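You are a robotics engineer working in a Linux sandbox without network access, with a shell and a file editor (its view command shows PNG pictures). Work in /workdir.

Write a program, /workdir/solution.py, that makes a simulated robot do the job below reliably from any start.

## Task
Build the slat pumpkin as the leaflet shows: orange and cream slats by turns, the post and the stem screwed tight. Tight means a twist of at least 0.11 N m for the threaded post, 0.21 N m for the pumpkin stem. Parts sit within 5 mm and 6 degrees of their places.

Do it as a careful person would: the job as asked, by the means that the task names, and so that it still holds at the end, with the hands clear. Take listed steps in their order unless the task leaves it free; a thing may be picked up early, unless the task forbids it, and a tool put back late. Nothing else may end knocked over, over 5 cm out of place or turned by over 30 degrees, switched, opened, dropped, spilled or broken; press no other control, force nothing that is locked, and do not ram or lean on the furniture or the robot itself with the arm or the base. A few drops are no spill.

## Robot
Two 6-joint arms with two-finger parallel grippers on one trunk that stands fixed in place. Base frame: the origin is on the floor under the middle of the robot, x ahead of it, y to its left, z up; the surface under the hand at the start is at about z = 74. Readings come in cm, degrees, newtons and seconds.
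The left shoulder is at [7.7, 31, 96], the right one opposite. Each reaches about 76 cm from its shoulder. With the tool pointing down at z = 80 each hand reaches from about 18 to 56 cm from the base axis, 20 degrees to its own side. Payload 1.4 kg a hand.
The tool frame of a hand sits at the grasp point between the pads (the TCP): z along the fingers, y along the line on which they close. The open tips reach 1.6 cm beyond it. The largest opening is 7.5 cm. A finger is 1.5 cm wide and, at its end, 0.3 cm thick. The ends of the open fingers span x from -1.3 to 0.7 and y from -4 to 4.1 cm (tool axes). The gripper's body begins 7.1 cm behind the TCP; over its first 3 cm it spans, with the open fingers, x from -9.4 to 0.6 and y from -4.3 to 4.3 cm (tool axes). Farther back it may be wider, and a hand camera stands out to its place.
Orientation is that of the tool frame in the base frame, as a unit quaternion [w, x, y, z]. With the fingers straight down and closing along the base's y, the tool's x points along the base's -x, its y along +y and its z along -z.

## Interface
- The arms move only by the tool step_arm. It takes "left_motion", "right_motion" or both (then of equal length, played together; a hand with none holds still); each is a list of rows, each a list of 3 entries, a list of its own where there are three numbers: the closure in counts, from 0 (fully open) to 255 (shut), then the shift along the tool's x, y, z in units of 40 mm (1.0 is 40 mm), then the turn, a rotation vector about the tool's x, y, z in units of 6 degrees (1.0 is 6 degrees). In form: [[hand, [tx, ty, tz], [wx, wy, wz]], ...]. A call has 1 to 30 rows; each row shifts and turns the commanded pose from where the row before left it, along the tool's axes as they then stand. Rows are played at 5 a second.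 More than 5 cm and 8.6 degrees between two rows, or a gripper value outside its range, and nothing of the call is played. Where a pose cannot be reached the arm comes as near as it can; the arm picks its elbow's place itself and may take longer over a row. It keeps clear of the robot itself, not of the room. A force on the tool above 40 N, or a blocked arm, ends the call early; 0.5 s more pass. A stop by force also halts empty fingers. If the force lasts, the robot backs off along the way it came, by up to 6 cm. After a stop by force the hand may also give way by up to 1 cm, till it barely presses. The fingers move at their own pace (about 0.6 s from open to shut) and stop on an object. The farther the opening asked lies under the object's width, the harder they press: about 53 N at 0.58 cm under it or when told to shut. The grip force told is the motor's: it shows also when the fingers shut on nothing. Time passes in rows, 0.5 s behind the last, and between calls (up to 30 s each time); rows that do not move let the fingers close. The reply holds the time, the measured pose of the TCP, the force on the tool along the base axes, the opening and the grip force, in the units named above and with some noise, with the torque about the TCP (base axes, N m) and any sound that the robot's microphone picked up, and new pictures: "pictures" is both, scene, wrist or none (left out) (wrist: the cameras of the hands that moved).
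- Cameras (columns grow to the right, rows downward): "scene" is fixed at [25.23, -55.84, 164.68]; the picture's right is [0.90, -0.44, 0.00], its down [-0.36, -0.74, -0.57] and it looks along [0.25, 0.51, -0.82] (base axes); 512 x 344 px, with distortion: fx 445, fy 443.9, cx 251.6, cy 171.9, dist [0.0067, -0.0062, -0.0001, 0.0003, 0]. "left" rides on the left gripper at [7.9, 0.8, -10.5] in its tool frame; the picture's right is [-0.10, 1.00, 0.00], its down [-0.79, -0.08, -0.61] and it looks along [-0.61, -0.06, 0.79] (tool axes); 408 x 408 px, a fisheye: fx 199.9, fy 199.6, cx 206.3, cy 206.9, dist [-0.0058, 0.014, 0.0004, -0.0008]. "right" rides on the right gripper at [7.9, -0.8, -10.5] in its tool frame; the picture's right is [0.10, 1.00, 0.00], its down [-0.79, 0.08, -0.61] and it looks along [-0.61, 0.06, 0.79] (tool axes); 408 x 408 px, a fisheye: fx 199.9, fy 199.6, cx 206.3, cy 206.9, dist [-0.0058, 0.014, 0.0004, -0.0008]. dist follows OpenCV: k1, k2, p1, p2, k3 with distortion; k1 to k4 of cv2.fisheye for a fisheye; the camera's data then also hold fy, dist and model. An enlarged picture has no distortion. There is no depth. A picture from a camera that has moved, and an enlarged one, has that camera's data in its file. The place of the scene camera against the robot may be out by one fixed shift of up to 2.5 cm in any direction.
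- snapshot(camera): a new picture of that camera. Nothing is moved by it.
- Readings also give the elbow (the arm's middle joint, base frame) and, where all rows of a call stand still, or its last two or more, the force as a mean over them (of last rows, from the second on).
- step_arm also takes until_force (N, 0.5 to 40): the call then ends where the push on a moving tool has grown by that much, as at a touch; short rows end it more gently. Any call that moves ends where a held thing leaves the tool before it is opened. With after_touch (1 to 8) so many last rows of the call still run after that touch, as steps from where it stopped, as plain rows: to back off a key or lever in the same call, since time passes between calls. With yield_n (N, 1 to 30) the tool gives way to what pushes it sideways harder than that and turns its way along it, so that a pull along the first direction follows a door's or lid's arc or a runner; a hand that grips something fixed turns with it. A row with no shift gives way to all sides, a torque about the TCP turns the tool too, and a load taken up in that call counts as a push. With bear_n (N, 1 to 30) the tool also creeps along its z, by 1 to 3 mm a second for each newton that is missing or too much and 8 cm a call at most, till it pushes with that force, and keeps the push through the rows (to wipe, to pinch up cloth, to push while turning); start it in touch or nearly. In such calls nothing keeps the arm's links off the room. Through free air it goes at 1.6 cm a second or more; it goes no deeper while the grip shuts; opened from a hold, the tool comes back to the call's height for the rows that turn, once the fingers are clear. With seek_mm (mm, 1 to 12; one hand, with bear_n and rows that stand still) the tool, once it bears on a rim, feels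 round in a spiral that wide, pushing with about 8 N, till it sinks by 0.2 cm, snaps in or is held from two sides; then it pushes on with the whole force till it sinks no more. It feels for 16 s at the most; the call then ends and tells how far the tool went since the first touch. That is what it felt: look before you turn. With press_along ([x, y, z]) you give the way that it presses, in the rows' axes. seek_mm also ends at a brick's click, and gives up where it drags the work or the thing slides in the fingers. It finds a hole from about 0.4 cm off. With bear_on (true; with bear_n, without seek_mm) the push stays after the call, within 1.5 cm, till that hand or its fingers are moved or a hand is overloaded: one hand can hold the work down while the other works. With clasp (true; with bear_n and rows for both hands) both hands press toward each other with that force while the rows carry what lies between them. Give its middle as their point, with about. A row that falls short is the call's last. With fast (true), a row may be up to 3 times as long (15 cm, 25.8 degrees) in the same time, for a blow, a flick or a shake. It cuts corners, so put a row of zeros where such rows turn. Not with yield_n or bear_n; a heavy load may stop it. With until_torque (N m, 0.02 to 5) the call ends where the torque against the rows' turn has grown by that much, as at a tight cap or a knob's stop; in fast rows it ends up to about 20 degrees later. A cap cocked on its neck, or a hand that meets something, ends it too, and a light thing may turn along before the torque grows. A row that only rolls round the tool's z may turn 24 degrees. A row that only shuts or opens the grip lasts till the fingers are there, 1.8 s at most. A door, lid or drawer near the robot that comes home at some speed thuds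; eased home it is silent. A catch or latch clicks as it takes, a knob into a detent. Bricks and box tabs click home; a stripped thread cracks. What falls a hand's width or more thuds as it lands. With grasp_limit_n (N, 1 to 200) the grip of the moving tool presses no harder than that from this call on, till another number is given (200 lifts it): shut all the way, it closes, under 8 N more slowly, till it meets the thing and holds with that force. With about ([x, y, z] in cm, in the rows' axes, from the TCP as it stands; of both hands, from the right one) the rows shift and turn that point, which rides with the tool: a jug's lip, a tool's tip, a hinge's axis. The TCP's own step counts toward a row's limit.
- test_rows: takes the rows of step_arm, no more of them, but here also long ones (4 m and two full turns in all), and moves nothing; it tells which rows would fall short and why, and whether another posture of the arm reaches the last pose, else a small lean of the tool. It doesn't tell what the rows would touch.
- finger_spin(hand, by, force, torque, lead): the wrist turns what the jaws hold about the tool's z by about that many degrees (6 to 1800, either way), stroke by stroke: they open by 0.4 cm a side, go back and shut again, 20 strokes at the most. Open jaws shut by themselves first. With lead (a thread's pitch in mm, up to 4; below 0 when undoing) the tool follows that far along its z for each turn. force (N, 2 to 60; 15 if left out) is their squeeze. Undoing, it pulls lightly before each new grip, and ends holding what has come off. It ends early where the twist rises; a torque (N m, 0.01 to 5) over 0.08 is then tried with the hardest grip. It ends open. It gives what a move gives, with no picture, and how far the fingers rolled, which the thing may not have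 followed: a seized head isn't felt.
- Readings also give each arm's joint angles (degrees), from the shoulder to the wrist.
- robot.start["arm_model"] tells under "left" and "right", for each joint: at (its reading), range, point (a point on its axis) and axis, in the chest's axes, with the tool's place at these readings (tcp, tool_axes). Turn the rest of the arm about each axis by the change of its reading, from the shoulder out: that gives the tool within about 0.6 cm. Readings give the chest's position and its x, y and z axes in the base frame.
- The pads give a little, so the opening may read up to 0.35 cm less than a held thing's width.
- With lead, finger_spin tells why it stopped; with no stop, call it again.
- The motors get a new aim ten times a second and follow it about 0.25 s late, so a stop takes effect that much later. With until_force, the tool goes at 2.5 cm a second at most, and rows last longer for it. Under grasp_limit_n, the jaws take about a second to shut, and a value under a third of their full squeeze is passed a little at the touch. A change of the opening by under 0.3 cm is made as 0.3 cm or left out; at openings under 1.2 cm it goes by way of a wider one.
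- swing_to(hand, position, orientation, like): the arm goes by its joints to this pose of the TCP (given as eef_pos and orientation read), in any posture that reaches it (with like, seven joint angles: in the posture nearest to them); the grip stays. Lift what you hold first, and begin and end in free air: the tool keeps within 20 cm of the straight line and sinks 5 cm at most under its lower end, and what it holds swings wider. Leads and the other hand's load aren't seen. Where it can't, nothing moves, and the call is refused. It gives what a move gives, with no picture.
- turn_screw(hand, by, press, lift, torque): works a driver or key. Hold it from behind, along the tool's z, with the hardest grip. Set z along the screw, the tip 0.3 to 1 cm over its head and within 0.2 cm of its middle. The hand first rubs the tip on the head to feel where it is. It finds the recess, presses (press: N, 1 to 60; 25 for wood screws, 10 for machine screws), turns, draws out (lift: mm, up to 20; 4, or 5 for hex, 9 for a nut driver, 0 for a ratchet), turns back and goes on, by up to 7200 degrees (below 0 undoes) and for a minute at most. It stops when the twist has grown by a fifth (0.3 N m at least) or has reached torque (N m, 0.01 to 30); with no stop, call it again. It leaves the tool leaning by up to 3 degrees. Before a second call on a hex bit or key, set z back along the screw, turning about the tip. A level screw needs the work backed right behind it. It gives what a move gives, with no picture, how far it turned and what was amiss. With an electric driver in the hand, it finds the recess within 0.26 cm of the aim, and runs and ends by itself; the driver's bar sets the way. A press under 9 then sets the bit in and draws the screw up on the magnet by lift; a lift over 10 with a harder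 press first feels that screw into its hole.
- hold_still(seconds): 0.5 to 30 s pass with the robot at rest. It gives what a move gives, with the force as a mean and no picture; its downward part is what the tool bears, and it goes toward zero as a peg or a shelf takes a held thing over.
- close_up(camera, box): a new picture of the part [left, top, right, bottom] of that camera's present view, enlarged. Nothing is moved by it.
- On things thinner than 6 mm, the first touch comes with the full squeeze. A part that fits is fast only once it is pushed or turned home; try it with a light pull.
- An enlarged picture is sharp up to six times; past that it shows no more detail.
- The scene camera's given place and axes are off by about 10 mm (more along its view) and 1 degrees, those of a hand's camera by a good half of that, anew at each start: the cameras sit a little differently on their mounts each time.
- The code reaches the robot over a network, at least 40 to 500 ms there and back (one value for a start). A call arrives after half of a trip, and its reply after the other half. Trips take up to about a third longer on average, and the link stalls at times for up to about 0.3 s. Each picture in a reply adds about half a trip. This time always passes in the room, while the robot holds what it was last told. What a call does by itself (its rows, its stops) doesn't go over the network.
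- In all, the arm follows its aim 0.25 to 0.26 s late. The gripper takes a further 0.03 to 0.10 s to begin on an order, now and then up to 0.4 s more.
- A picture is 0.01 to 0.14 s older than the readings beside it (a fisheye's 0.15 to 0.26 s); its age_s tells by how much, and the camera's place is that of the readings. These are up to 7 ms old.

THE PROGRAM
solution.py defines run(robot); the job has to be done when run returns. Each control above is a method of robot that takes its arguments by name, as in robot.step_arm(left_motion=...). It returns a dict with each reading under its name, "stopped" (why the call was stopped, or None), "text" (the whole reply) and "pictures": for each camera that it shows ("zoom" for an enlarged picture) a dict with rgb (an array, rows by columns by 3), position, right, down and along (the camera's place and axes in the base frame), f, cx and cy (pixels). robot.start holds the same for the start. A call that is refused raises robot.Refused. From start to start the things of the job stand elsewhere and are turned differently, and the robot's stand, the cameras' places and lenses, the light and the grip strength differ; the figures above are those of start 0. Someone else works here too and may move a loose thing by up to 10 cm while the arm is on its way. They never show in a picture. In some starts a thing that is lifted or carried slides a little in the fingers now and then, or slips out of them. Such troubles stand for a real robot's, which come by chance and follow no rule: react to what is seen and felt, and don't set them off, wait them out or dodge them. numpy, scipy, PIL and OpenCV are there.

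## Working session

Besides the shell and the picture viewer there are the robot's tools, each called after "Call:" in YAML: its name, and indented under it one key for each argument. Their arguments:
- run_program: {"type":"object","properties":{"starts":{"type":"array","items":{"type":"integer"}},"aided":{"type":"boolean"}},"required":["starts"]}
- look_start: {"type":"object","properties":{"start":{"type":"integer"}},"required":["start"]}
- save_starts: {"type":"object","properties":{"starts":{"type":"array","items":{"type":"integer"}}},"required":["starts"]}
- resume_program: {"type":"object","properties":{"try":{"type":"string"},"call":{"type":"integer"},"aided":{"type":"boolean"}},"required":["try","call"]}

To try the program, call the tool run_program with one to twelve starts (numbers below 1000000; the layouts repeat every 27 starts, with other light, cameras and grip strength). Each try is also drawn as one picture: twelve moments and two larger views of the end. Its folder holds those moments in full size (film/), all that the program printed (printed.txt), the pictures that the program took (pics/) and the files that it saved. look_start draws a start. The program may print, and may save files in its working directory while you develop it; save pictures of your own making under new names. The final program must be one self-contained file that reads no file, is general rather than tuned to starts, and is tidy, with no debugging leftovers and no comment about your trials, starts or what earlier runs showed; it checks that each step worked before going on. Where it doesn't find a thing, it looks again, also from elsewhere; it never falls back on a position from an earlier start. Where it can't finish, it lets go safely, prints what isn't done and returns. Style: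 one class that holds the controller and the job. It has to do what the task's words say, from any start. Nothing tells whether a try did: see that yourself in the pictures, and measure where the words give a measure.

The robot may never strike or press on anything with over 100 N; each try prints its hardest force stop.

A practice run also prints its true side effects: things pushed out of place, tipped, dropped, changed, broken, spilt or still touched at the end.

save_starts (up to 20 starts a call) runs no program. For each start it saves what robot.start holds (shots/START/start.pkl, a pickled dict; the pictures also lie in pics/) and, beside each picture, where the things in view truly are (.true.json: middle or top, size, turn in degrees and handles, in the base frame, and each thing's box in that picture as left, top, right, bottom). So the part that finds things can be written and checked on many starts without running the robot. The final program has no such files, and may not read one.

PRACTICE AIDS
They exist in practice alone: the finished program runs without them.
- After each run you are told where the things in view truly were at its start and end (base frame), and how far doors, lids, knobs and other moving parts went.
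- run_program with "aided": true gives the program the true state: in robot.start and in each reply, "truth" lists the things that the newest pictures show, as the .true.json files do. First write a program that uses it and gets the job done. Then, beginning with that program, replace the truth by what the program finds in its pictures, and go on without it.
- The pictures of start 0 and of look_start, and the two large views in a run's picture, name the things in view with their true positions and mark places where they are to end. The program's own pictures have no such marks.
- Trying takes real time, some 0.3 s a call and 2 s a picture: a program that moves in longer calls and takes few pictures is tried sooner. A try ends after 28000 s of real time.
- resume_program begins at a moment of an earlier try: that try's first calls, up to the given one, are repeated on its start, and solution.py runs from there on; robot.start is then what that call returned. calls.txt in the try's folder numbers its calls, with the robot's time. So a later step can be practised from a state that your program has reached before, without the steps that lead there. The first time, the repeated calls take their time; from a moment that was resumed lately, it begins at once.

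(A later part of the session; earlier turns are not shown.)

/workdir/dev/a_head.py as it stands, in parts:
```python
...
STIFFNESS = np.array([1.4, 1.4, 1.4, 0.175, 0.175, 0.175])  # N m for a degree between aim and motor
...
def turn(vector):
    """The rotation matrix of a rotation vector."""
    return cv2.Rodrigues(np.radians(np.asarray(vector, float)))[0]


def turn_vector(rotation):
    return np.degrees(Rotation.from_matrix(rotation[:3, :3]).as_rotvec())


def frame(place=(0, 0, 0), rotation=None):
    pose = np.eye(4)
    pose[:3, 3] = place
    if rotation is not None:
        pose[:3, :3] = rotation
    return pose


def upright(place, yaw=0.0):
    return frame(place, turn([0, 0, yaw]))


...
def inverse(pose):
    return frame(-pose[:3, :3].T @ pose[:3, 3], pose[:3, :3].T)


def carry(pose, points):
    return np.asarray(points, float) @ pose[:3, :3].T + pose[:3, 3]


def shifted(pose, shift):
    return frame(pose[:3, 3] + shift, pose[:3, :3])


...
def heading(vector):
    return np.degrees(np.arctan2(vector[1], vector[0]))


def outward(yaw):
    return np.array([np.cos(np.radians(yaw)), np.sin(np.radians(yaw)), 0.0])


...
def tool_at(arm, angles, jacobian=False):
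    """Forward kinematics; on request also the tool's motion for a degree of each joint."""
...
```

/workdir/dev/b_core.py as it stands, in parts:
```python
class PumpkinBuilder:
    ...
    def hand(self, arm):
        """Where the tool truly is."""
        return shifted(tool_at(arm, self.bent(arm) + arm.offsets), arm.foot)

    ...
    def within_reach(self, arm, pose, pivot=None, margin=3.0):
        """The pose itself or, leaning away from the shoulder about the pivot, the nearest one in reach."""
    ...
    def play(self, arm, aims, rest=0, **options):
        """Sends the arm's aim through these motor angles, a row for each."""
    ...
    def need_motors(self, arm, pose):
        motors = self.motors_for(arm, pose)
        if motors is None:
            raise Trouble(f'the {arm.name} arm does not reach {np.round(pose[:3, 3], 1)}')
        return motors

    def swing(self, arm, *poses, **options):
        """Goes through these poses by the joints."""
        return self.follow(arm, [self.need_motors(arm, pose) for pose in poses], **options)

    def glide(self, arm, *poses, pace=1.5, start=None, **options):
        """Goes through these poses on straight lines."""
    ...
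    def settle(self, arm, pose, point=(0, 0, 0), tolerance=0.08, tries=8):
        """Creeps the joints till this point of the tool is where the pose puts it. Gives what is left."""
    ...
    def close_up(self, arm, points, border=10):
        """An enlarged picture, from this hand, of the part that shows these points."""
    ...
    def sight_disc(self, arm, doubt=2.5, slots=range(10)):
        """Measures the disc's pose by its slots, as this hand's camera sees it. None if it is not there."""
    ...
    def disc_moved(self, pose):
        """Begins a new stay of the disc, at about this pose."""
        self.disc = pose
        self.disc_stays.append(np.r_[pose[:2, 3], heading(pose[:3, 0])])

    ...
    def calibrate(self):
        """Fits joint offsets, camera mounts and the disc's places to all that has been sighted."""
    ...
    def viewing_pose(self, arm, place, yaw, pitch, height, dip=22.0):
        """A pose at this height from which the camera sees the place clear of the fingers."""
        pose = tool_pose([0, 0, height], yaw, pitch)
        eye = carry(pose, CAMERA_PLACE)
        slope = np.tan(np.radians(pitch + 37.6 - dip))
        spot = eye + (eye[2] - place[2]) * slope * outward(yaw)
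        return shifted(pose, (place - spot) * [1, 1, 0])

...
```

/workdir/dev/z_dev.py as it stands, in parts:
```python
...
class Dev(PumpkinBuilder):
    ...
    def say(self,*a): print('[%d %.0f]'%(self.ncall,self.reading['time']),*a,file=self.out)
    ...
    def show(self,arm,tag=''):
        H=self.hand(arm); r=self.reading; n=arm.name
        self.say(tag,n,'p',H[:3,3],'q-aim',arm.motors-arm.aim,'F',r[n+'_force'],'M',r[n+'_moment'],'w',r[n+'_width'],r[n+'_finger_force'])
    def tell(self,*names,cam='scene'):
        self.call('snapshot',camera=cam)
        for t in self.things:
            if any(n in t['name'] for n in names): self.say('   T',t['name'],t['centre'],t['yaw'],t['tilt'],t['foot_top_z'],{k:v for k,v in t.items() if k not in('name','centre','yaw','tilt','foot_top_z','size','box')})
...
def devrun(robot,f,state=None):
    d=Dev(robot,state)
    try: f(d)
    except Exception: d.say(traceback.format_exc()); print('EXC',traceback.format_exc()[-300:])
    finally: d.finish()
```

```bash
cd /workdir; cat dev/b_core.py; cat dev/z_dev.py; cat dev/mk.sh dev/sh.sh dev/off.py
```

```text
class PumpkinBuilder:
    """The controller of both arms, and the job."""

    def __init__(self, robot):
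        self.robot = robot
        self.reading = robot.start
        self.left, self.right = self.make_arm('left', 1), self.make_arm('right', -1)
        self.disc = None        # the disc's pose, at the middle of its top
        self.disc_stays = []    # x, y and yaw of each place where the disc has been seen at rest
        self.sightings = []

    # ---- The arms ----

    def make_arm(self, name, side):
        start = self.robot.start
        model, chest = start['arm_model'][name], np.array(start['chest position'], float)
        axes = np.array(model['axis'], float)[JOINTS]
        rest_pose = frame(chest + model['tcp'], Rotation.from_matrix(np.array(model['tool_axes']).T).as_matrix())
        lens = make_view(start['pictures'][name])
        mount = frame(np.array(CAMERA_PLACE) * [1, side, 1], rest_pose[:3, :3].T @ lens.pose[:3, :3])
        arm = SimpleNamespace(
            name=name, side=side, rest=np.array(model['at'], float)[JOINTS], rest_pose=rest_pose,
            axes=axes / np.linalg.norm(axes, axis=1, keepdims=True), points=chest + np.array(model['point'])[JOINTS],
            limits=np.array(model['range'], float)[JOINTS].T, lens=lens, drawn_mount=mount, mount=mount,
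            offsets=np.zeros(6), foot=np.zeros(3), errors=np.zeros(15), finger_sights=[], way=np.zeros(6), closure=0)
        arm.motors = arm.rest.copy()
        arm.aim = arm.rest.copy()
        arm.ahead = angles_for(arm, tool_pose([37, 30 * side, 88], 0, 0), [0, 25, 85, 55, 90, 0])
        return arm

    def call(self, control, **arguments):
        reply = getattr(self.robot, control)(**arguments)
        if 'left_eef_pos' in reply:
            self.reading = reply
            for arm in (self.left, self.right):
                arm.motors = self.read_motors(arm)
        return reply

    def read_motors(self, arm):
        """The motor angles, refined by the finer reading of the tool's pose."""
        angles = np.array(self.reading[arm.name + '_joint angles'], float)[JOINTS]
        w, x, y, z = self.reading[arm.name + '_orientation']
        read = frame(self.reading[arm.name + '_eef_pos'], Rotation.from_quat([x, y, z, w]).as_matrix())
        pose, jacobian = tool_at(arm, angles, True)
        weights = np.array([1, 1, 1, 0.2, 0.2, 0.2]) / 0.015
        system = np.vstack([jacobian * weights[:, None], np.eye(6) / 0.04])
        return angles + np.linalg.lstsq(system, np.r_[gap(pose, read) * weights, np.zeros(6)], rcond=None)[0]

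    def width(self, arm):
        return self.reading[arm.name + '_width']

    def bent(self, arm):
        """The links' angles but for the joints' constant offsets."""
        return arm.motors + droop(arm, arm.motors) - SLACK * arm.way

    def hand(self, arm):
        """Where the tool truly is."""
        return shifted(tool_at(arm, self.bent(arm) + arm.offsets), arm.foot)

    def motors_for(self, arm, pose, margin=1.5):
        """The motor angles that truly bring the tool to this pose, or None."""
        swing = heading(pose[:3, 3] - arm.points[0])
        roll = wrap(heading(pose[:3, :3] @ [-1, 0, 1]) - swing)
        links = angles_for(arm, shifted(pose, -arm.foot), [-arm.side * swing, 25, 85, 55, 90, arm.side * roll])
        if links is None:
            return None
        motors = links - droop(arm, links) - arm.offsets
        inside = (motors > arm.limits[0] + margin).all() and (motors < arm.limits[1] - margin).all()
        return motors if inside and motors[2] > 18 else None

    def within_reach(self, arm, pose, pivot=None, margin=3.0):
        """The pose itself or, leaning away from the shoulder about the pivot, the nearest one in reach."""
        pivot = pose[:3, 3] if pivot is None else pivot
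        axis = np.cross(outward(heading(pose[:3, 3] - arm.points[0])), UP)
        for lean in range(0, 61):
            leaning = turned(pose, axis * lean, pivot)
            if self.motors_for(arm, leaning, margin) is not None:
                return leaning
        raise Trouble(f'the {arm.name} arm does not reach {np.round(pose[:3, 3], 1)}')

    def play(self, arm, aims, rest=0, **options):
        """Sends the arm's aim through these motor angles, a row for each."""
        poses = [tool_at(arm, aim) for aim in [arm.aim] + list(aims)]
        rows = []
        for here, there in zip(poses, poses[1:]):
            step = inverse(here) @ there
            rows.append([arm.closure, (step[:3, 3] / 4).tolist(), (turn_vector(step) / 6).tolist()])
        rows += [[arm.closure, [0, 0, 0], [0, 0, 0]]] * rest
        for first in range(0, len(rows), 30):
            before = arm.motors
            reply = self.call('step_arm', **{arm.name + '_motion': rows[first:first + 30]}, **options)
            if reply['stopped'] or 'out of reach' in reply['text'] or 'bear_n' in options:
                moved = np.abs(arm.motors - before) > 0.15
                arm.way = np.where(moved, np.sign(arm.motors - before), arm.way)
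                arm.aim = arm.motors.copy()
                return reply
        if len(aims):
            arm.aim = np.array(aims[-1])
        return reply

    def follow(self, arm, goals, pace=2.5, rest=1, **options):
        """Leads the motors through these angles, aiming ahead of each by its friction."""
        aims, here, last_aim = [], arm.motors, arm.aim
        for goal in goals:
            change = gap(tool_at(arm, here), tool_at(arm, goal))
            count = int(np.ceil(max(length(change[:3]) / pace, length(change[3:]) / 6.0,
                                    np.abs(goal - here).max() / 7.0, 1e-3)))
            moving = np.abs(goal - here) > 0.04
            arm.way = np.where(moving, np.sign(goal - here), arm.way)
            for k in range(1, count + 1):
                aim = here + (goal - here) * k / count + arm.way * FRICTION
                change = gap(tool_at(arm, last_aim), tool_at(arm, aim))
                parts = int(np.ceil(max(length(change[:3]) / 4.5, length(change[3:]) / 8.0, 1e-3)))
                aims += [last_aim + (aim - last_aim) * n / parts for n in range(1, parts + 1)]
                last_aim = aim
            here = goal
        return self.play(arm, aims, rest, **options)

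    def need_motors(self, arm, pose):
        motors = self.motors_for(arm, pose)
        if motors is None:
            raise Trouble(f'the {arm.name} arm does not reach {np.round(pose[:3, 3], 1)}')
        return motors

    def swing(self, arm, *poses, **options):
        """Goes through these poses by the joints."""
        return self.follow(arm, [self.need_motors(arm, pose) for pose in poses], **options)

    def glide(self, arm, *poses, pace=1.5, start=None, **options):
        """Goes through these poses on straight lines."""
        here, path = self.hand(arm) if start is None else start, []
        for pose in poses:
            change = gap(here, pose)
            count = int(np.ceil(max(length(change[:3]) / pace, length(change[3:]) / 5.5, 1e-3)))
            for k in range(1, count + 1):
                part = change * k / count
                path.append(frame(here[:3, 3] + part[:3], turn(part[3:]) @ here[:3, :3]))
            here = pose
        return self.swing(arm, *path, pace=1.2 * pace, **options)

    def settle(self, arm, pose, point=(0, 0, 0), tolerance=0.08, tries=8):
        """Creeps the joints till this point of the tool is where the pose puts it. Gives what is left."""
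        goal = self.need_motors(arm, pose)
        for attempt in range(tries + 1):
            hand = self.hand(arm)
            miss = carry(pose, point) - carry(hand, point)
            left = max(length(miss * [1, 1, 0.5]), length(gap(hand, pose)[3:]) / 8)
            if left < tolerance or attempt == tries:
                return left
            wanted = goal + SLACK * arm.way - arm.motors
            wanted[np.abs(wanted) < 0.05 + SLACK * (np.sign(wanted) != arm.way)] = 0
            way = np.where(wanted == 0, arm.way, np.sign(wanted))
            onward = arm.aim + 0.8 * wanted + 0.04 * np.sign(wanted)
            back = arm.motors + wanted + 0.6 * way * FRICTION
            arm.way, aim = way, np.where(way == arm.way, onward, back)
            if 'out of reach' in self.play(arm, [np.clip(aim, arm.motors - 3, arm.motors + 3)], rest=1)['text']:
                return left

    def set_fingers(self, arm, width, force=200):
        """Opens to this width, or shuts (0) with this force."""
        arm.closure = int(round(np.clip(255 * (1 - width / 7.5), 0, 255)))
        self.play(arm, [], rest=1, grasp_limit_n=force)
        self.play(arm, [], rest=2)
        return self.width(arm)

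    # ---- The cameras and their calibration ----

    def camera(self, arm):
        return self.hand(arm) @ arm.mount

    def snapshot(self, arm):
        return make_view(self.call('snapshot', camera=arm.name)['pictures'][arm.name], self.camera(arm))

    def close_up(self, arm, points, border=10):
        """An enlarged picture, from this hand, of the part that shows these points."""
        arm.lens.pose = self.camera(arm)
        pixels = project(arm.lens, points)
        size = np.array(arm.lens.rgb.shape[1::-1])
        low = np.clip(pixels.min(0) - border, 0, size - 40)
        high = np.clip(pixels.max(0) + border, low + 40, size)
        reply = self.call('close_up', camera=arm.name, box=[int(v) for v in (*low, *high)])
        return make_view(reply['pictures']['zoom'], self.camera(arm))

    def sight_fingers(self, arm):
        """Notes where the open fingers' ends show in the hand's camera."""
        view = make_view(self.call('close_up', camera=arm.name, box=[136, 160, 276, 300])['pictures']['zoom'])
        ends = finger_ends(view)
        if ends is None:
            return False
        flat = (ends - view.centre) / view.focal
        sight = self.width(arm), flat
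        if np.abs(self.finger_misses(arm.drawn_mount, *sight)).max() > 1.8:
            return False
        arm.finger_sights.append(sight)
        return True

    @staticmethod
    def finger_misses(mount, width, flat):
        x, beyond, z = FINGER_END
        local = carry(inverse(mount), [[x, side * (width / 2 + beyond), z] for side in (-1, 1)])
        return ((local[:, :2] / local[:, 2:] - flat) * local[:, 2:]).ravel()

    def sight_disc(self, arm, doubt=2.5, slots=range(10)):
        """Measures the disc's pose by its slots, as this hand's camera sees it. None if it is not there."""
        middle = self.disc[:3, 3]
        view = self.close_up(arm, circle(middle, 5.5 + doubt), 4)
        score, pose = find_slots(view, middle, doubt + 1.0)
        if score < 0.2:
            return None
        edges = slot_edges(slots)
        image = cv2.GaussianBlur(view.rgb.mean(-1), (0, 0), 0.7)
        pose, share, information = fit_outline(view, image, lambda _: edges, pose, [3, 3, 3, 8, 8, 8],
                                               (0.45, 0.3, 0.2, 0.12, 0.12))
        if share < 0.45:
            return None
        doubts = 0.4 * np.sqrt(np.diag(np.linalg.inv(information + 1e-3 * np.eye(6))))
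        self.sightings.append(SimpleNamespace(
            arm=arm, angles=self.bent(arm), seen=inverse(view.pose) @ pose, stay=len(self.disc_stays) - 1,
            noise=np.hypot(doubts, [0.05, 0.05, 0.08, 0.13, 0.13, 0.08])))
        return pose

    def disc_moved(self, pose):
        """Begins a new stay of the disc, at about this pose."""
        self.disc = pose
        self.disc_stays.append(np.r_[pose[:2, 3], heading(pose[:3, 0])])

    @staticmethod
    def apply_errors(arm, errors):
        """The tool's reading is nearly true straight ahead; the arm's foot makes up for the offsets there."""
        arm.errors, arm.offsets, arm.mount = errors, errors[:6], nudged(arm.drawn_mount, errors[6:12])
        arm.foot = errors[12:] + tool_at(arm, arm.ahead)[:3, 3] - tool_at(arm, arm.ahead + arm.offsets)[:3, 3]

    @staticmethod
    def sighted_pose(sighting):
        arm = sighting.arm
        return shifted(tool_at(arm, sighting.angles + arm.offsets), arm.foot) @ arm.mount @ sighting.seen

    def calibrate(self):
        """Fits joint offsets, camera mounts and the disc's places to all that has been sighted."""
        arms = (self.left, self.right)
        usual = np.tile([0.6, 0.8, 1.0, 3.0, 1.5, 2.5, 0.5, 0.5, 0.9, 0.7, 0.7, 0.7, 0.3, 0.3, 0.2], 2)
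        stays = np.array(self.disc_stays).reshape(-1, 3)
        for index, sighting in {s.stay: s for s in self.sightings}.items():
            stays[index, 2] += wrap(heading(self.sighted_pose(sighting)[:3, 0]) - stays[index, 2], 36)

        def misses(values):
            parts = [values[:30] / usual, (values[30:] - stays.ravel()) / 30]
            for arm, errors in zip(arms, values[:30].reshape(2, 15)):
                self.apply_errors(arm, errors)
                parts += [self.finger_misses(arm.mount, *sight) / 0.015 for sight in arm.finger_sights]
            for sighting in self.sightings:
                x, y, yaw = values[30 + 3 * sighting.stay:][:3]
                seen = self.sighted_pose(sighting)
                parts.append(np.r_[seen[:3, 3] - [x, y, DISC_TOP], np.degrees(seen[:2, 2]),
                                   wrap(heading(seen[:3, 0]) - yaw, 36)] / sighting.noise)
            return np.concatenate(parts)

        values = np.r_[self.left.errors, self.right.errors, stays.ravel()]
        weights = np.ones(len(misses(values)))
        for _ in range(3):
            values = least_squares(lambda v: misses(v) * weights, values, method='lm', max_nfev=4 * len(values)).x
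            weights = (1 + (misses(values) / 3) ** 2) ** -0.5
        self.disc_stays = list(values[30:].reshape(-1, 3))
        if self.disc_stays:
            x, y, yaw = self.disc_stays[-1]
            self.disc = upright([x, y, DISC_TOP], yaw)
        return misses(values)

    # ---- Places for the hands ----

    def park_pose(self, arm):
        return tool_pose([27, 33 * arm.side, 99], 0, 15)

    def viewing_pose(self, arm, place, yaw, pitch, height, dip=22.0):
        """A pose at this height from which the camera sees the place clear of the fingers."""
        pose = tool_pose([0, 0, height], yaw, pitch)
        eye = carry(pose, CAMERA_PLACE)
        slope = np.tan(np.radians(pitch + 37.6 - dip))
        spot = eye + (eye[2] - place[2]) * slope * outward(yaw)
        return shifted(pose, (place - spot) * [1, 1, 0])

    def facing(self, arm, place):
        return heading(place - arm.points[0])


import sys, pickle, os, traceback, time
np.set_printoptions(precision=2, suppress=True, linewidth=170)
class Dev(PumpkinBuilder):
    def __init__(self, robot, state=None):
        self.log=[]; self.truth={}; self.out=open('out.txt','w',buffering=1); self.ncall=0
        if state:
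            if isinstance(state,tuple): self.__dict__.update(pickle.loads(pickle.load(open(f'/workdir/runs/{state[0]}/states.pkl','rb'))[state[1]]))
            else: self.__dict__.update(pickle.load(open(state,'rb')))
            self.robot=robot
            if 'left_eef_pos' in robot.start: self.reading=robot.start
        else: super().__init__(robot)
        for a in (self.left,self.right): a.lens.rgb=np.zeros((408,408,0))
        self.states={}
        self.note_truth(robot.start)
    def say(self,*a): print('[%d %.0f]'%(self.ncall,self.reading['time']),*a,file=self.out)
    def note_truth(self,r):
        if r.get('truth'):
            self.things=r['truth']
            for t in r['truth']: self.truth[t['name']]=t
    def call(self, control, **kw):
        r=super().call(control,**kw); self.ncall+=1; self.note_truth(r)
        e={k:v for k,v in r.items() if k!='pictures'}
        pics={c:dict(p,rgb=cv2.imencode('.png',p['rgb'])[1].tobytes()) for c,p in (r.get('pictures') or {}).items()}
        self.log.append(dict(n=self.ncall,control=control,kw=kw,reply=e,pics=pics,disc=self.disc,
            arms={a.name:dict(motors=a.motors.copy(),aim=a.aim.copy(),way=a.way.copy(),hand=self.hand(a),camera=self.camera(a),mount=a.mount) for a in (self.left,self.right)}))
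        for l in r['text'].split('\n'):
            k=l.split(':')[0]
            if not (k=='time' or k.startswith(('left_','right_','chest')) or 'joints allow' in l or 'cx and cy of its own' in l or l.startswith('truth') or not l.strip()): self.say('   >',l[:300])
        if control!='step_arm': self.keep()
        return r
    def play(self,*a,**k):
        r=super().play(*a,**k); self.keep(); return r
    def light(self):
        d={k:v for k,v in self.__dict__.items() if k not in('robot','log','out','states')}
        d['reading']={k:v for k,v in self.reading.items() if k!='pictures'}
        return pickle.dumps(d)
    def keep(self): self.states[self.ncall]=self.light()
    def show(self,arm,tag=''):
        H=self.hand(arm); r=self.reading; n=arm.name
        self.say(tag,n,'p',H[:3,3],'q-aim',arm.motors-arm.aim,'F',r[n+'_force'],'M',r[n+'_moment'],'w',r[n+'_width'],r[n+'_finger_force'])
    def tell(self,*names,cam='scene'):
        self.call('snapshot',camera=cam)
        for t in self.things:
            if any(n in t['name'] for n in names): self.say('   T',t['name'],t['centre'],t['yaw'],t['tilt'],t['foot_top_z'],{k:v for k,v in t.items() if k not in('name','centre','yaw','tilt','foot_top_z','size','box')})
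    def checkpoint(self,tag):
        self.keep(); open(f'state_{tag}.pkl','wb').write(self.light()); self.say('CHECKPOINT',tag,'call',self.ncall)
    def finish(self): pickle.dump(self.log,open('log.pkl','wb')); pickle.dump(self.states,open('states.pkl','wb'))
def devrun(robot,f,state=None):
    d=Dev(robot,state)
    try: f(d)
    except Exception: d.say(traceback.format_exc()); print('EXC',traceback.format_exc()[-300:])
    finally: d.finish()
#!/bin/bash
cd /workdir/dev; cat [a-y]_*.py z_dev.py "$@" > ../solution.py; cat [a-y]_*.py > sol.py; python3 -m py_compile ../solution.py
#!/bin/bash
cd /workdir/dev; grep -v 'taken\|True' ../runs/$1*/out.txt | cut -c1-${2:-260}; python3 -c "
from off import *
L=[e for e in log('$1') if e['pics'] and e['control']=='close_up']
if L: sheet('$1',[e['n'] for e in L][-${3:-8}:],cols=4)"
import sys,glob,pickle
from sol import *
from PIL import Image
np.set_printoptions(precision=2, suppress=True, linewidth=170)
def rundir(r): return (glob.glob(f'/workdir/runs/{r}') or glob.glob(f'/workdir/runs/{r}*'))[0]
def state(r,tag):
    b=PumpkinBuilder.__new__(PumpkinBuilder); b.__dict__.update(pickle.load(open(f'{rundir(r)}/state_{tag}.pkl','rb'))); return b
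def log(r): return pickle.load(open(f'{rundir(r)}/log.pkl','rb'))
def pic(e):
    c,p=list(e['pics'].items())[0]; p=dict(p,rgb=cv2.imdecode(np.frombuffer(p['rgb'],np.uint8),1)); cam=e['kw'].get('camera',c)
    return make_view(p,e['arms'][cam]['camera'] if cam!='scene' else None)
def mont(ims,out='/workdir/m1.png',cols=4,labels=None,scale=1):
    sys.path.insert(0,'/workdir'); from mont import mont as m
    m([np.clip(i,0,255).astype(np.uint8) for i in ims],out,cols,scale,[str(l) for l in labels] if labels is not None else None)
def sheet(r,ns=None,out='/workdir/m1.png',cols=4,scale=1):
    L=[e for e in log(r) if e['pics'] and (ns is None or e['n'] in ns)]
    mont([pic(e).rgb for e in L],out,cols,[e['n'] for e in L],scale)
def draw(im,view,pts,col=(0,255,0),k=1):
    for u in project(view,pts): cv2.circle(im,(int(round((u[0]+.5)*k-.5)),int(round((u[1]+.5)*k-.5))),0 if k==1 else 1,col,-1)
    return im
```

```bash
cd /workdir; cat dev/p_prep.txt; echo ------; cat dev/e13.py; echo -----; cat dev/e10.py; echo ----; cat dev/e6.py; echo ----; cat dev/e7.py; echo ----; cat dev/e8.py
```

```text
def prepare(d):
    for arm in (d.left,d.right):
        d.swing(arm,d.park_pose(arm),tool_pose([25,25*arm.side,88],-50*arm.side,0),rest=2,pace=3.5); d.say('fingers',d.sight_fingers(arm)); d.swing(arm,d.park_pose(arm),pace=3.5)
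    d.tell('disc'); t=d.truth['slotted disc']; c=np.array(t['centre']); c[2]=DISC_TOP
    d.calibrate(); d.disc_moved(upright(c+[1,1,0],0))
    arm=d.left if c[1]>0 else d.right
    yaw=d.facing(arm,c)
    for pitch,z,doubt in ((25,97,6),(30,89,3)):
        d.swing(arm,d.within_reach(arm,d.viewing_pose(arm,d.disc[:3,3],yaw,pitch,z)),rest=2); d.say(d.sight_disc(arm,doubt) is not None); d.calibrate(); d.say(d.disc[:3,3],arm.errors)
    d.set_fingers(arm,3.0)
    for pitch in range(15,60,2):
        g=tool_pose([0,0,0],yaw,pitch); g=shifted(g,d.disc[:3,3]+[0,0,0.2]+0.25*outward(yaw)-carry(g,[0.68,0,1.58]))
        if d.motors_for(arm,shifted(g,[0,0,5]),4) is not None: break
    d.say('pitch',pitch)
    d.glide(arm,shifted(g,[0,0,5]),shifted(g,[0,0,2])); d.say('settle',d.settle(arm,shifted(g,[0,0,2])))
    d.glide(arm,g,pace=0.5); d.say('settle',d.settle(arm,g,tolerance=0.12))
    d.set_fingers(arm,0); d.show(arm)
    held=inverse(d.hand(arm))@d.disc
    dy=wrap(18-heading(d.disc[:3,0]),36)
    goal=upright(WORK_SPOT,heading(d.disc[:3,0])+dy)
    d.glide(arm,shifted(d.hand(arm),[-6,0,0]),goal@inverse(held),pace=1.0); d.show(arm); d.say('settle',d.settle(arm,goal@inverse(held),tolerance=0.2))
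    d.set_fingers(arm,3.0); d.glide(arm,shifted(d.hand(arm),[0,0,10])); d.set_fingers(arm,7.5); d.tell('disc')
    d.disc_moved(goal)
    for a in (arm,d.left if arm is d.right else d.right):
        f=d.facing(a,WORK_SPOT)
        for k,(dyaw,pitch,z) in enumerate(((-45,20,97),(0,30,88),(-50,10,90),(-100,12,93),(10,5,87),(60,15,89),(100,12,92))):
            d.swing(a,d.within_reach(a,d.viewing_pose(a,WORK_SPOT,f+dyaw*a.side,pitch,z)),rest=2,pace=3.5); d.say(d.sight_disc(a,6.0 if k==0 else 2.0) is not None)
            if k==0: d.calibrate()
        d.swing(a,d.park_pose(a),pace=3.5)
    t0=time.time(); m=d.calibrate(); d.say('cal',time.time()-t0,np.std(m),np.abs(m).max(),d.disc[:3,3],heading(d.disc[:3,0]),'\n',d.left.errors,'\n',d.right.errors); d.tell('disc')
    d.checkpoint('cal')
------
def load(arm,point,force):
    pose,J=tool_at(arm,arm.motors,True); lever=pose[:3,:3]@point
    return (np.degrees(J[:3]).T+np.cross(J[3:].T,lever))@force/100/STIFFNESS
def job(d):
    arm=d.left; o=d.right; held=d.held@frame([-4.1,0,1.3]); tab=carry(held,[2.58,0,-1.3])
    for trial,(r0,t0) in enumerate([(0,-0.15),(0,-0.3),(-0.1,0),(0.1,-0.15),(0,0.1),(0,-0.45)]):
        if trial: d.disc_moved(d.disc); d.say(d.sight_disc(o,0.5) is not None); d.calibrate(); d.say('disc',d.disc[:3,3],heading(d.disc[:3,0]))
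        az=heading(d.disc[:3,0])+36; slot=upright(d.disc[:3,3]+3.7*outward(az),az)
        def at(r,t,h,lean=4,tilt=-3): return slot@frame([r,t,h],turn([tilt,lean,0]))@frame([-2.58,0,1.3])@inverse(held)
        def rep(tag):
            S=inverse(slot)@d.hand(arm)@held; r=d.reading; d.say(tag,'tab',carry(S,[2.58,0,-1.3]),'rot',turn_vector(S),r['left_force'],r['left_width'])
        look=lambda: d.close_up(o,carry(slot,[[-2.5,0,-1],[2.5,0,2],[-2.5,0,2],[2.5,0,-1]]),2)
        d.say('TRIAL',r0,t0)
        d.glide(arm,at(r0,t0,0.9)); d.settle(arm,at(r0,t0,0.6),point=tab,tolerance=0.1,tries=4); rep('s')
        d.glide(arm,at(r0,t0,-0.2),pace=0.2,rest=1); rep('touch'); base=arm.aim.copy()
        def push(f,n):
            goal=base+load(arm,tab,slot[:3,:3]@f); a=arm.aim
            d.play(arm,[a+(goal-a)*(k+1)/n for k in range(n)],rest=1); rep(f)
        push([0,0,-3],3); 
        for f in ([0,1.5,-3],[0,2.5,-3],[0,3.2,-3]):
            push(f,4)
            if carry(d.hand(arm),tab)[2]<DISC_TOP-0.3: break
        look()
        push([0,0,-5],3)
        for f in ([2,0,-5],[-2,0,-5]):
            if carry(d.hand(arm),tab)[2]<DISC_TOP-0.3: break
            push(f,4)
        d.glide(arm,shifted(d.hand(arm),[0,0,1.8]),pace=0.5); rep('up')
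def run(robot): devrun(robot,job,('017_start3',312))
-----
def job(d):
    arm=d.left; o=d.right; y=12.3
    d.glide(arm,shifted(d.hand(arm),[0,0,7])); d.set_fingers(arm,2.4)
    d.swing(arm,d.within_reach(arm,tool_pose([36,10,96],0,12)))
    g=tool_pose([49.8,y,86.0],0,12)
    d.swing(arm,d.within_reach(arm,shifted(g,[-3,0,8])),rest=2); d.close_up(arm,[[46,y-3,76],[54,y+12,89],[46,y+12,76]])
    d.glide(arm,shifted(g,[0,0,5])); d.say('settle',d.settle(arm,shifted(g,[0,0,5]))); d.close_up(arm,[[46,y-3,76],[54,y+3,89],[46,y+3,76]])
    d.swing(o,d.viewing_pose(o,np.array([50.5,y,81.7]),90,50,90,dip=15),rest=2); d.show(o); d.close_up(o,[[45,y,74],[56,y,90],[45,y,90],[56,y,74]],3)
    d.glide(arm,g,pace=1); d.say('settle',d.settle(arm,g)); d.set_fingers(arm,0); d.show(arm); d.held=inverse(d.hand(arm))@upright([50.5,y,74.7]); d.tell('orange')
    d.glide(arm,shifted(g,[0,0,3.5]),pace=0.6); d.show(arm); d.glide(arm,shifted(g,[-4,-3,5]),rest=2); d.tell('orange')
    S=d.hand(arm)@d.held; d.say('slat',S[:3,3])
    d.close_up(o,carry(S,[[-5,0,-1],[5,0,15],[-5,0,15],[5,0,-1]]),3); d.close_up(o,carry(S,[[-4,0,-1],[2,0,4],[-4,0,4],[2,0,-1]]),3); d.close_up(o,carry(S,[[-5,0,10],[2,0,15],[-5,0,15],[2,0,10]]),3)
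    d.close_up(arm,carry(S,[[-5,0,-1],[-5,0,14],[0,0,-1]]),8); d.close_up(arm,carry(S,[[-4,0,-1],[-4,0,3],[0,0,-1]]),8)
    d.checkpoint('slat')
def run(robot): devrun(robot,job,('013_start3',267))
----
def prepare(d):
    for arm in (d.left,d.right):
        d.swing(arm,d.park_pose(arm),tool_pose([25,25*arm.side,88],-50*arm.side,0),rest=2,pace=3.5); d.say('fingers',d.sight_fingers(arm)); d.swing(arm,d.park_pose(arm),pace=3.5)
    d.tell('disc'); t=d.truth['slotted disc']; c=np.array(t['centre']); c[2]=DISC_TOP
    d.calibrate(); d.disc_moved(upright(c+[1,1,0],0))
    arm=d.left if c[1]>0 else d.right
    yaw=d.facing(arm,c)
    for pitch,z,doubt in ((25,97,6),(30,89,3)):
        d.swing(arm,d.within_reach(arm,d.viewing_pose(arm,d.disc[:3,3],yaw,pitch,z)),rest=2); d.say(d.sight_disc(arm,doubt) is not None); d.calibrate(); d.say(d.disc[:3,3],arm.errors)
    d.set_fingers(arm,3.0)
    for pitch in range(15,60,2):
        g=tool_pose([0,0,0],yaw,pitch); g=shifted(g,d.disc[:3,3]+[0,0,0.2]+0.25*outward(yaw)-carry(g,[0.68,0,1.58]))
        if d.motors_for(arm,shifted(g,[0,0,5]),4) is not None: break
    d.say('pitch',pitch)
    d.glide(arm,shifted(g,[0,0,5]),shifted(g,[0,0,2])); d.say('settle',d.settle(arm,shifted(g,[0,0,2])))
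    d.glide(arm,g,pace=0.5); d.say('settle',d.settle(arm,g,tolerance=0.12))
    d.set_fingers(arm,0); d.show(arm)
    held=inverse(d.hand(arm))@d.disc
    dy=wrap(18-heading(d.disc[:3,0]),36)
    goal=upright(WORK_SPOT,heading(d.disc[:3,0])+dy)
    d.glide(arm,shifted(d.hand(arm),[-6,0,0]),goal@inverse(held),pace=1.0); d.show(arm); d.say('settle',d.settle(arm,goal@inverse(held),tolerance=0.2))
    d.set_fingers(arm,3.0); d.glide(arm,shifted(d.hand(arm),[0,0,10])); d.set_fingers(arm,7.5); d.tell('disc')
    d.disc_moved(goal)
    for a in (arm,d.left if arm is d.right else d.right):
        f=d.facing(a,WORK_SPOT)
        for k,(dyaw,pitch,z) in enumerate(((-45,20,97),(0,30,88),(-50,10,90),(-100,12,93),(10,5,87),(60,15,89),(100,12,92))):
            d.swing(a,d.within_reach(a,d.viewing_pose(a,WORK_SPOT,f+dyaw*a.side,pitch,z)),rest=2,pace=3.5); d.say(d.sight_disc(a,6.0 if k==0 else 2.0) is not None)
            if k==0: d.calibrate()
        d.swing(a,d.park_pose(a),pace=3.5)
    t0=time.time(); m=d.calibrate(); d.say('cal',time.time()-t0,np.std(m),np.abs(m).max(),d.disc[:3,3],heading(d.disc[:3,0]),'\n',d.left.errors,'\n',d.right.errors); d.tell('disc')
    d.checkpoint('cal')
def job(d):
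    prepare(d)
    arm=d.left; c=np.array(d.truth['threaded post']['centre']); yaw=d.facing(arm,c)
    box=lambda z0,z1,r=2.5: np.vstack([circle([c[0],c[1],z0],r),circle([c[0],c[1],z1],r)])
    d.swing(arm,tool_pose([45,c[1]-6,99],20,40),rest=2); d.close_up(arm,box(74,90))
    for pitch in range(25,60):
        g=tool_pose([c[0],c[1],87.3],yaw,pitch)
        if d.motors_for(arm,shifted(g,[0,0,5]),3) is not None: break
    d.say('pitch',pitch,'cam',carry(g,CAMERA_PLACE))
    d.set_fingers(arm,4.5)
    d.swing(arm,nudged(shifted(g,[0,0,3]),[0,0,-6,0,0,0]),rest=2); d.close_up(arm,box(74,90))
    d.glide(arm,shifted(g,[0,0,3.5])); d.settle(arm,shifted(g,[0,0,3.5])); d.close_up(arm,box(84,90)); d.tell('post')
    d.glide(arm,g,pace=0.7); d.show(arm); d.say('settle',d.settle(arm,g)); d.close_up(arm,box(78,90)); d.call('close_up',camera='scene',box=[0,0,512,344])
    d.set_fingers(arm,0); d.show(arm); d.tell('post')
    held=inverse(d.hand(arm))@upright([c[0],c[1],74.6])
    d.glide(arm,shifted(g,[0,0,4.5]),pace=0.7); d.show(arm); d.tell('post')
    p=shifted(g,[0,0,4.5]); p1=shifted(p,[-3,-9,0]); p2=shifted(p,[-20,-10,0])
    d.glide(arm,d.within_reach(arm,p1),p2); d.tell('post')
    over=upright(d.disc[:3,3]+[0,0,3],-25)@inverse(held)
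    d.glide(arm,over); d.say('settle',d.settle(arm,over,point=held[:3,3])); d.tell('post','disc'); d.held=held
    c=d.disc[:3,3]; d.close_up(arm,box(76,92,3)); d.close_up(arm,box(76,81,2))
    o=d.right; d.swing(o,d.viewing_pose(o,c+[0,0,3],50,35,83,dip=15),rest=2); d.close_up(o,box(76,92,3)); d.close_up(o,box(76,81,2))
    d.checkpoint('post')
def run(robot): devrun(robot,job)
----
def job(d):
    arm=d.left; o=d.right; held=d.held; c=d.disc[:3,3]
    box=lambda z0,z1,r=2.5: np.vstack([circle([c[0],c[1],z0],r),circle([c[0],c[1],z1],r)])
    d.glide(o,shifted(d.hand(o),[0,-12,0])); d.swing(o,d.viewing_pose(o,c+[0,0,1],95,45,88,dip=18),rest=2); d.show(o)
    at=lambda h,yaw: upright(c+[0,0,h],yaw)@inverse(held)
    d.glide(arm,at(1.8,20)); d.say('settle',d.settle(arm,at(1.7,20),point=held[:3,3])); d.tell('post'); d.show(arm)
    for h in (1.3,0.9,0.5,0.1,-0.3):
        d.glide(arm,at(h,20),pace=0.2,start=at(h+0.4,20),rest=3); d.show(arm,h); d.tell('post')
    d.close_up(o,box(76,80,1.5))
    for yaw in (-10,-40,-70):
        d.glide(arm,*[at(-0.3,y) for y in np.arange(yaw+25,yaw-1,-5)],start=at(-0.3,yaw+30),rest=3); d.show(arm,yaw); d.tell('post','disc')
    d.close_up(o,box(76,80,1.5))
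    d.set_fingers(arm,4.0); d.tell('post','disc'); d.show(arm)
    d.glide(arm,shifted(d.hand(arm),[0,0,6])); d.tell('post','disc'); d.close_up(o,box(76,80,1.5))
    d.checkpoint('stand')
def run(robot): devrun(robot,job,'/workdir/runs/009_start3/state_post.pkl')
----
def rel(d):
    d.call('snapshot',camera='scene'); p,q=d.truth['threaded post'],d.truth['slotted disc']
    return 'post',p['centre'],p['tilt'],'disc',q['centre'],q['yaw'],'rel',wrap(p['yaw']-q['yaw'])
def job(d):
    arm=d.left; o=d.right; c=np.array([33.2,-0.8,76.4]); d.swing(o,d.park_pose(o))
    f=d.facing(arm,c); at=lambda z,yaw: tool_pose([c[0],c[1],z],f+yaw,0)
    d.glide(arm,d.within_reach(arm,at(95,0))); d.glide(arm,at(90,0),at(89,0),pace=0.7); d.set_fingers(arm,3.6)
    for k in range(7):
        d.glide(arm,*[at(89,y) for y in (0,50,100)]); d.say('settle',d.settle(arm,at(89,100),tolerance=0.15,tries=3)); d.set_fingers(arm,0,40); z=d.hand(arm)[2,3]-(0.6 if k<5 else 1.2)
        d.glide(arm,at(z,100))
        for y in (100,50,0,-50):
            d.glide(arm,at(z,y-50),start=at(z,y)); r=d.reading; d.say(k,y-50,d.hand(arm)[:3,3],(arm.motors-arm.aim)[5].round(2),r['left_force'],r['left_moment'],*(rel(d) if y in (50,-50) else ''))
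        d.glide(arm,shifted(d.hand(arm),[0,0,0.1])); d.set_fingers(arm,3.6); d.say(*rel(d)); c[:2]=d.truth['threaded post']['centre'][:2]
        d.checkpoint('spun')
def run(robot): devrun(robot,job,('011_start3',145))
```

View /workdir/start0/pics/000_scene.png

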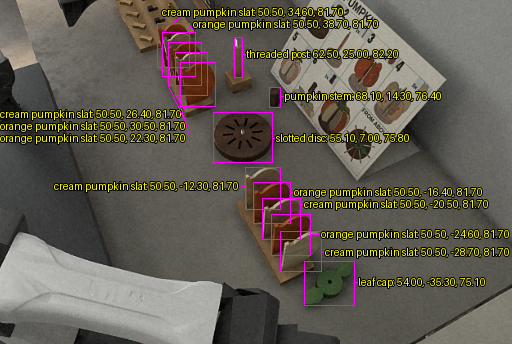

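```bash
cd /workdir; cat > dev/e14.py <<'EOF'
def load(arm,point,force):
    pose,J=tool_at(arm,arm.motors,True); lever=pose[:3,:3]@point
    return (np.degrees(J[:3]).T+np.cross(J[3:].T,lever))@force/100/STIFFNESS
def true_pose(t):
    return upright(t['centre'],t['yaw'])
def job(d):
    arm=d.left; o=d.right; held=d.held@frame([-4.1,0,1.3]); C=np.array([3.73,0,-1.3]); tab=carry(held,C)
    d.show(o); d.glide(o,shifted(d.hand(o),[0,-8,3])); 
    d.swing(o,d.within_reach(o,shifted(d.viewing_pose(o,d.disc[:3,3],85,40,90,dip=12),[0,-5,0])),rest=2); d.show(o)
    d.glide(arm,shifted(d.hand(arm),[0,0,1.5]))
    for trial,(r0,t0,N) in enumerate([(0,-0.3,3),(0,-0.5,3),(0.2,-0.15,3),(-0.2,-0.3,5),(0,-0.5,5),(0,-0.3,1.5)]):
        d.disc_moved(d.disc); d.say(d.sight_disc(o,0.7) is not None); d.calibrate(); d.say('disc',d.disc[:3,3],heading(d.disc[:3,0])); d.tell('disc')
        az=heading(d.disc[:3,0])+36; slot=upright(d.disc[:3,3]+4.85*outward(az),az)
        def at(r,t,h,lean=10,tilt=-5): return slot@frame([r,t,h],turn([tilt,lean,0]))@frame(-C)@inverse(held)
        def rep(tag):
            S=inverse(slot)@d.hand(arm)@held; r=d.reading; d.say(tag,'tab',carry(S,C),'rot',turn_vector(S),r['left_force'],r['left_width']); return carry(S,C)
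        look=lambda: d.close_up(o,carry(slot,[[-4.5,0,-1],[1.5,0,2],[-4.5,0,2],[1.5,0,-1]]),2)
        d.say('TRIAL',r0,t0,N); r0-=0.15
        d.glide(arm,at(r0,t0,0.9)); d.settle(arm,at(r0,t0,0.6),point=tab,tolerance=0.12,tries=3); rep('s')
        d.glide(arm,at(r0,t0,-0.2),pace=0.2,rest=1); rep('touch'); base=arm.aim.copy(); q0=d.need_motors(arm,at(r0,t0,-0.2))
        def push(f,n,pose=None):
            goal=base+load(arm,tab,slot[:3,:3]@f)+(0 if pose is None else d.need_motors(arm,pose)-q0); a=arm.aim
            d.play(arm,[a+(goal-a)*(k+1)/n for k in range(n)],rest=1); return rep(f)
        p0=push([0,0,-N],3); look()
        for f in (1,1.5,2,2.5,3,3.5):
            p=push([0,f,-N],2)
            if p[2]<p0[2]-0.15 or p[1]>p0[1]+1: break
        look()
        push([1.5,0.7,-N],3); push([2,0,-N],3,at(0,0,-0.4,10,0)); look()
        push([1.5,0,-N],5,at(0,0,-0.7,4,0)); push([0.5,0,-N],5,at(0,0,-1.3,0,0)); p=push([0,0,-N-2],3,at(0,0,-1.3,0,0)); look()
        S=d.hand(arm); d.glide(arm,shifted(S,[0,0,0.9-p[2]]),pace=0.4); rep('up')
def run(robot): devrun(robot,job,('017_start3',312))
EOF
dev/mk.sh e14.py; cat dev/sh.sh
```

```text
#!/bin/bash
cd /workdir/dev; grep -v 'taken\|True' ../runs/$1*/out.txt | cut -c1-${2:-260}; python3 -c "
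from off import *
L=[e for e in log('$1') if e['pics'] and e['control']=='close_up']
if L: sheet('$1',[e['n'] for e in L][-${3:-8}:],cols=4)"
```

Call:
resume_program:
  try: "017_start3"
  call: 312
  aided: true

```text
start 3: the program ran to its end; ended at 746 s after 135 calls; force stops 0; side effects: pk slat6 is still touched; picture: runs/019_start3/film.png
truly, at the start (base frame, cm): slotted disc middle [49.1, -3.8, 75.8], turned -23.0 degrees; orange pumpkin slat middle [50.5, 28.7, 81.7], turned 0.0 degrees; cream pumpkin slat middle [50.5, 24.6, 81.7], turned 0.0 degrees; orange pumpkin slat middle [50.5, -26.4, 81.7], turned 0.0 degrees; cream pumpkin slat middle [50.5, 16.4, 81.7], turned 0.0 degrees; orange pumpkin slat middle [50.5, 20.5, 81.7], turned 0.0 degrees; cream pumpkin slat middle [50.5, -22.3, 81.7], turned 0.0 degrees; orange pumpkin slat middle [50.5, 12.3, 81.7], turned 0.0 degrees; cream pumpkin slat middle [50.5, -38.7, 81.7], turned 0.0 degrees; orange pumpkin slat middle [50.5, -34.6, 81.7], turned 0.0 degrees; cream pumpkin slat middle [50.5, -30.5, 81.7], turned 0.0 degrees; leaf cap middle [63.0, -24.6, 75.1], turned -63.0 degrees; threaded post middle [62.5, 15.0, 82.2], turned -90.0 degrees; pumpkin stem middle [65.1, -13.3, 76.4], turned -94.0 degrees; bow tie joiner middle [45.5, 41.9, 75.6], turned -90.0 degrees; bow tie joiner middle [45.5, 48.3, 75.6], turned -90.0 degrees
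truly, at the end (base frame, cm): slotted disc middle [33.3, -1.3, 75.8], turned -52.0 degrees; orange pumpkin slat middle [50.5, 28.7, 81.7], turned 0.0 degrees; cream pumpkin slat middle [50.5, 24.6, 81.7], turned 0.0 degrees; orange pumpkin slat middle [50.5, -26.4, 81.7], turned 0.0 degrees; cream pumpkin slat middle [50.5, 16.4, 81.7], turned 0.0 degrees; orange pumpkin slat middle [50.5, 20.5, 81.7], turned 0.0 degrees; cream pumpkin slat middle [50.5, -22.3, 81.7], turned 0.0 degrees; orange pumpkin slat middle [38.3, -2.7, 83.5], turned -16.0 degrees; cream pumpkin slat middle [50.5, -38.7, 81.7], turned 0.0 degrees; orange pumpkin slat middle [50.5, -34.6, 81.7], turned 0.0 degrees; cream pumpkin slat middle [50.5, -30.5, 81.7], turned 0.0 degrees; leaf cap middle [63.0, -24.6, 75.1], turned -63.0 degrees; threaded post middle [33.3, -1.3, 84.1], turned -118.0 degrees; pumpkin stem middle [65.1, -13.3, 76.4], turned -94.0 degrees; leaflet middle [81.8, -2.6, 87.3], turned -89.0 degrees; rose pick middle [30.8, -71.4, 77.0], turned -90.0 degrees
```

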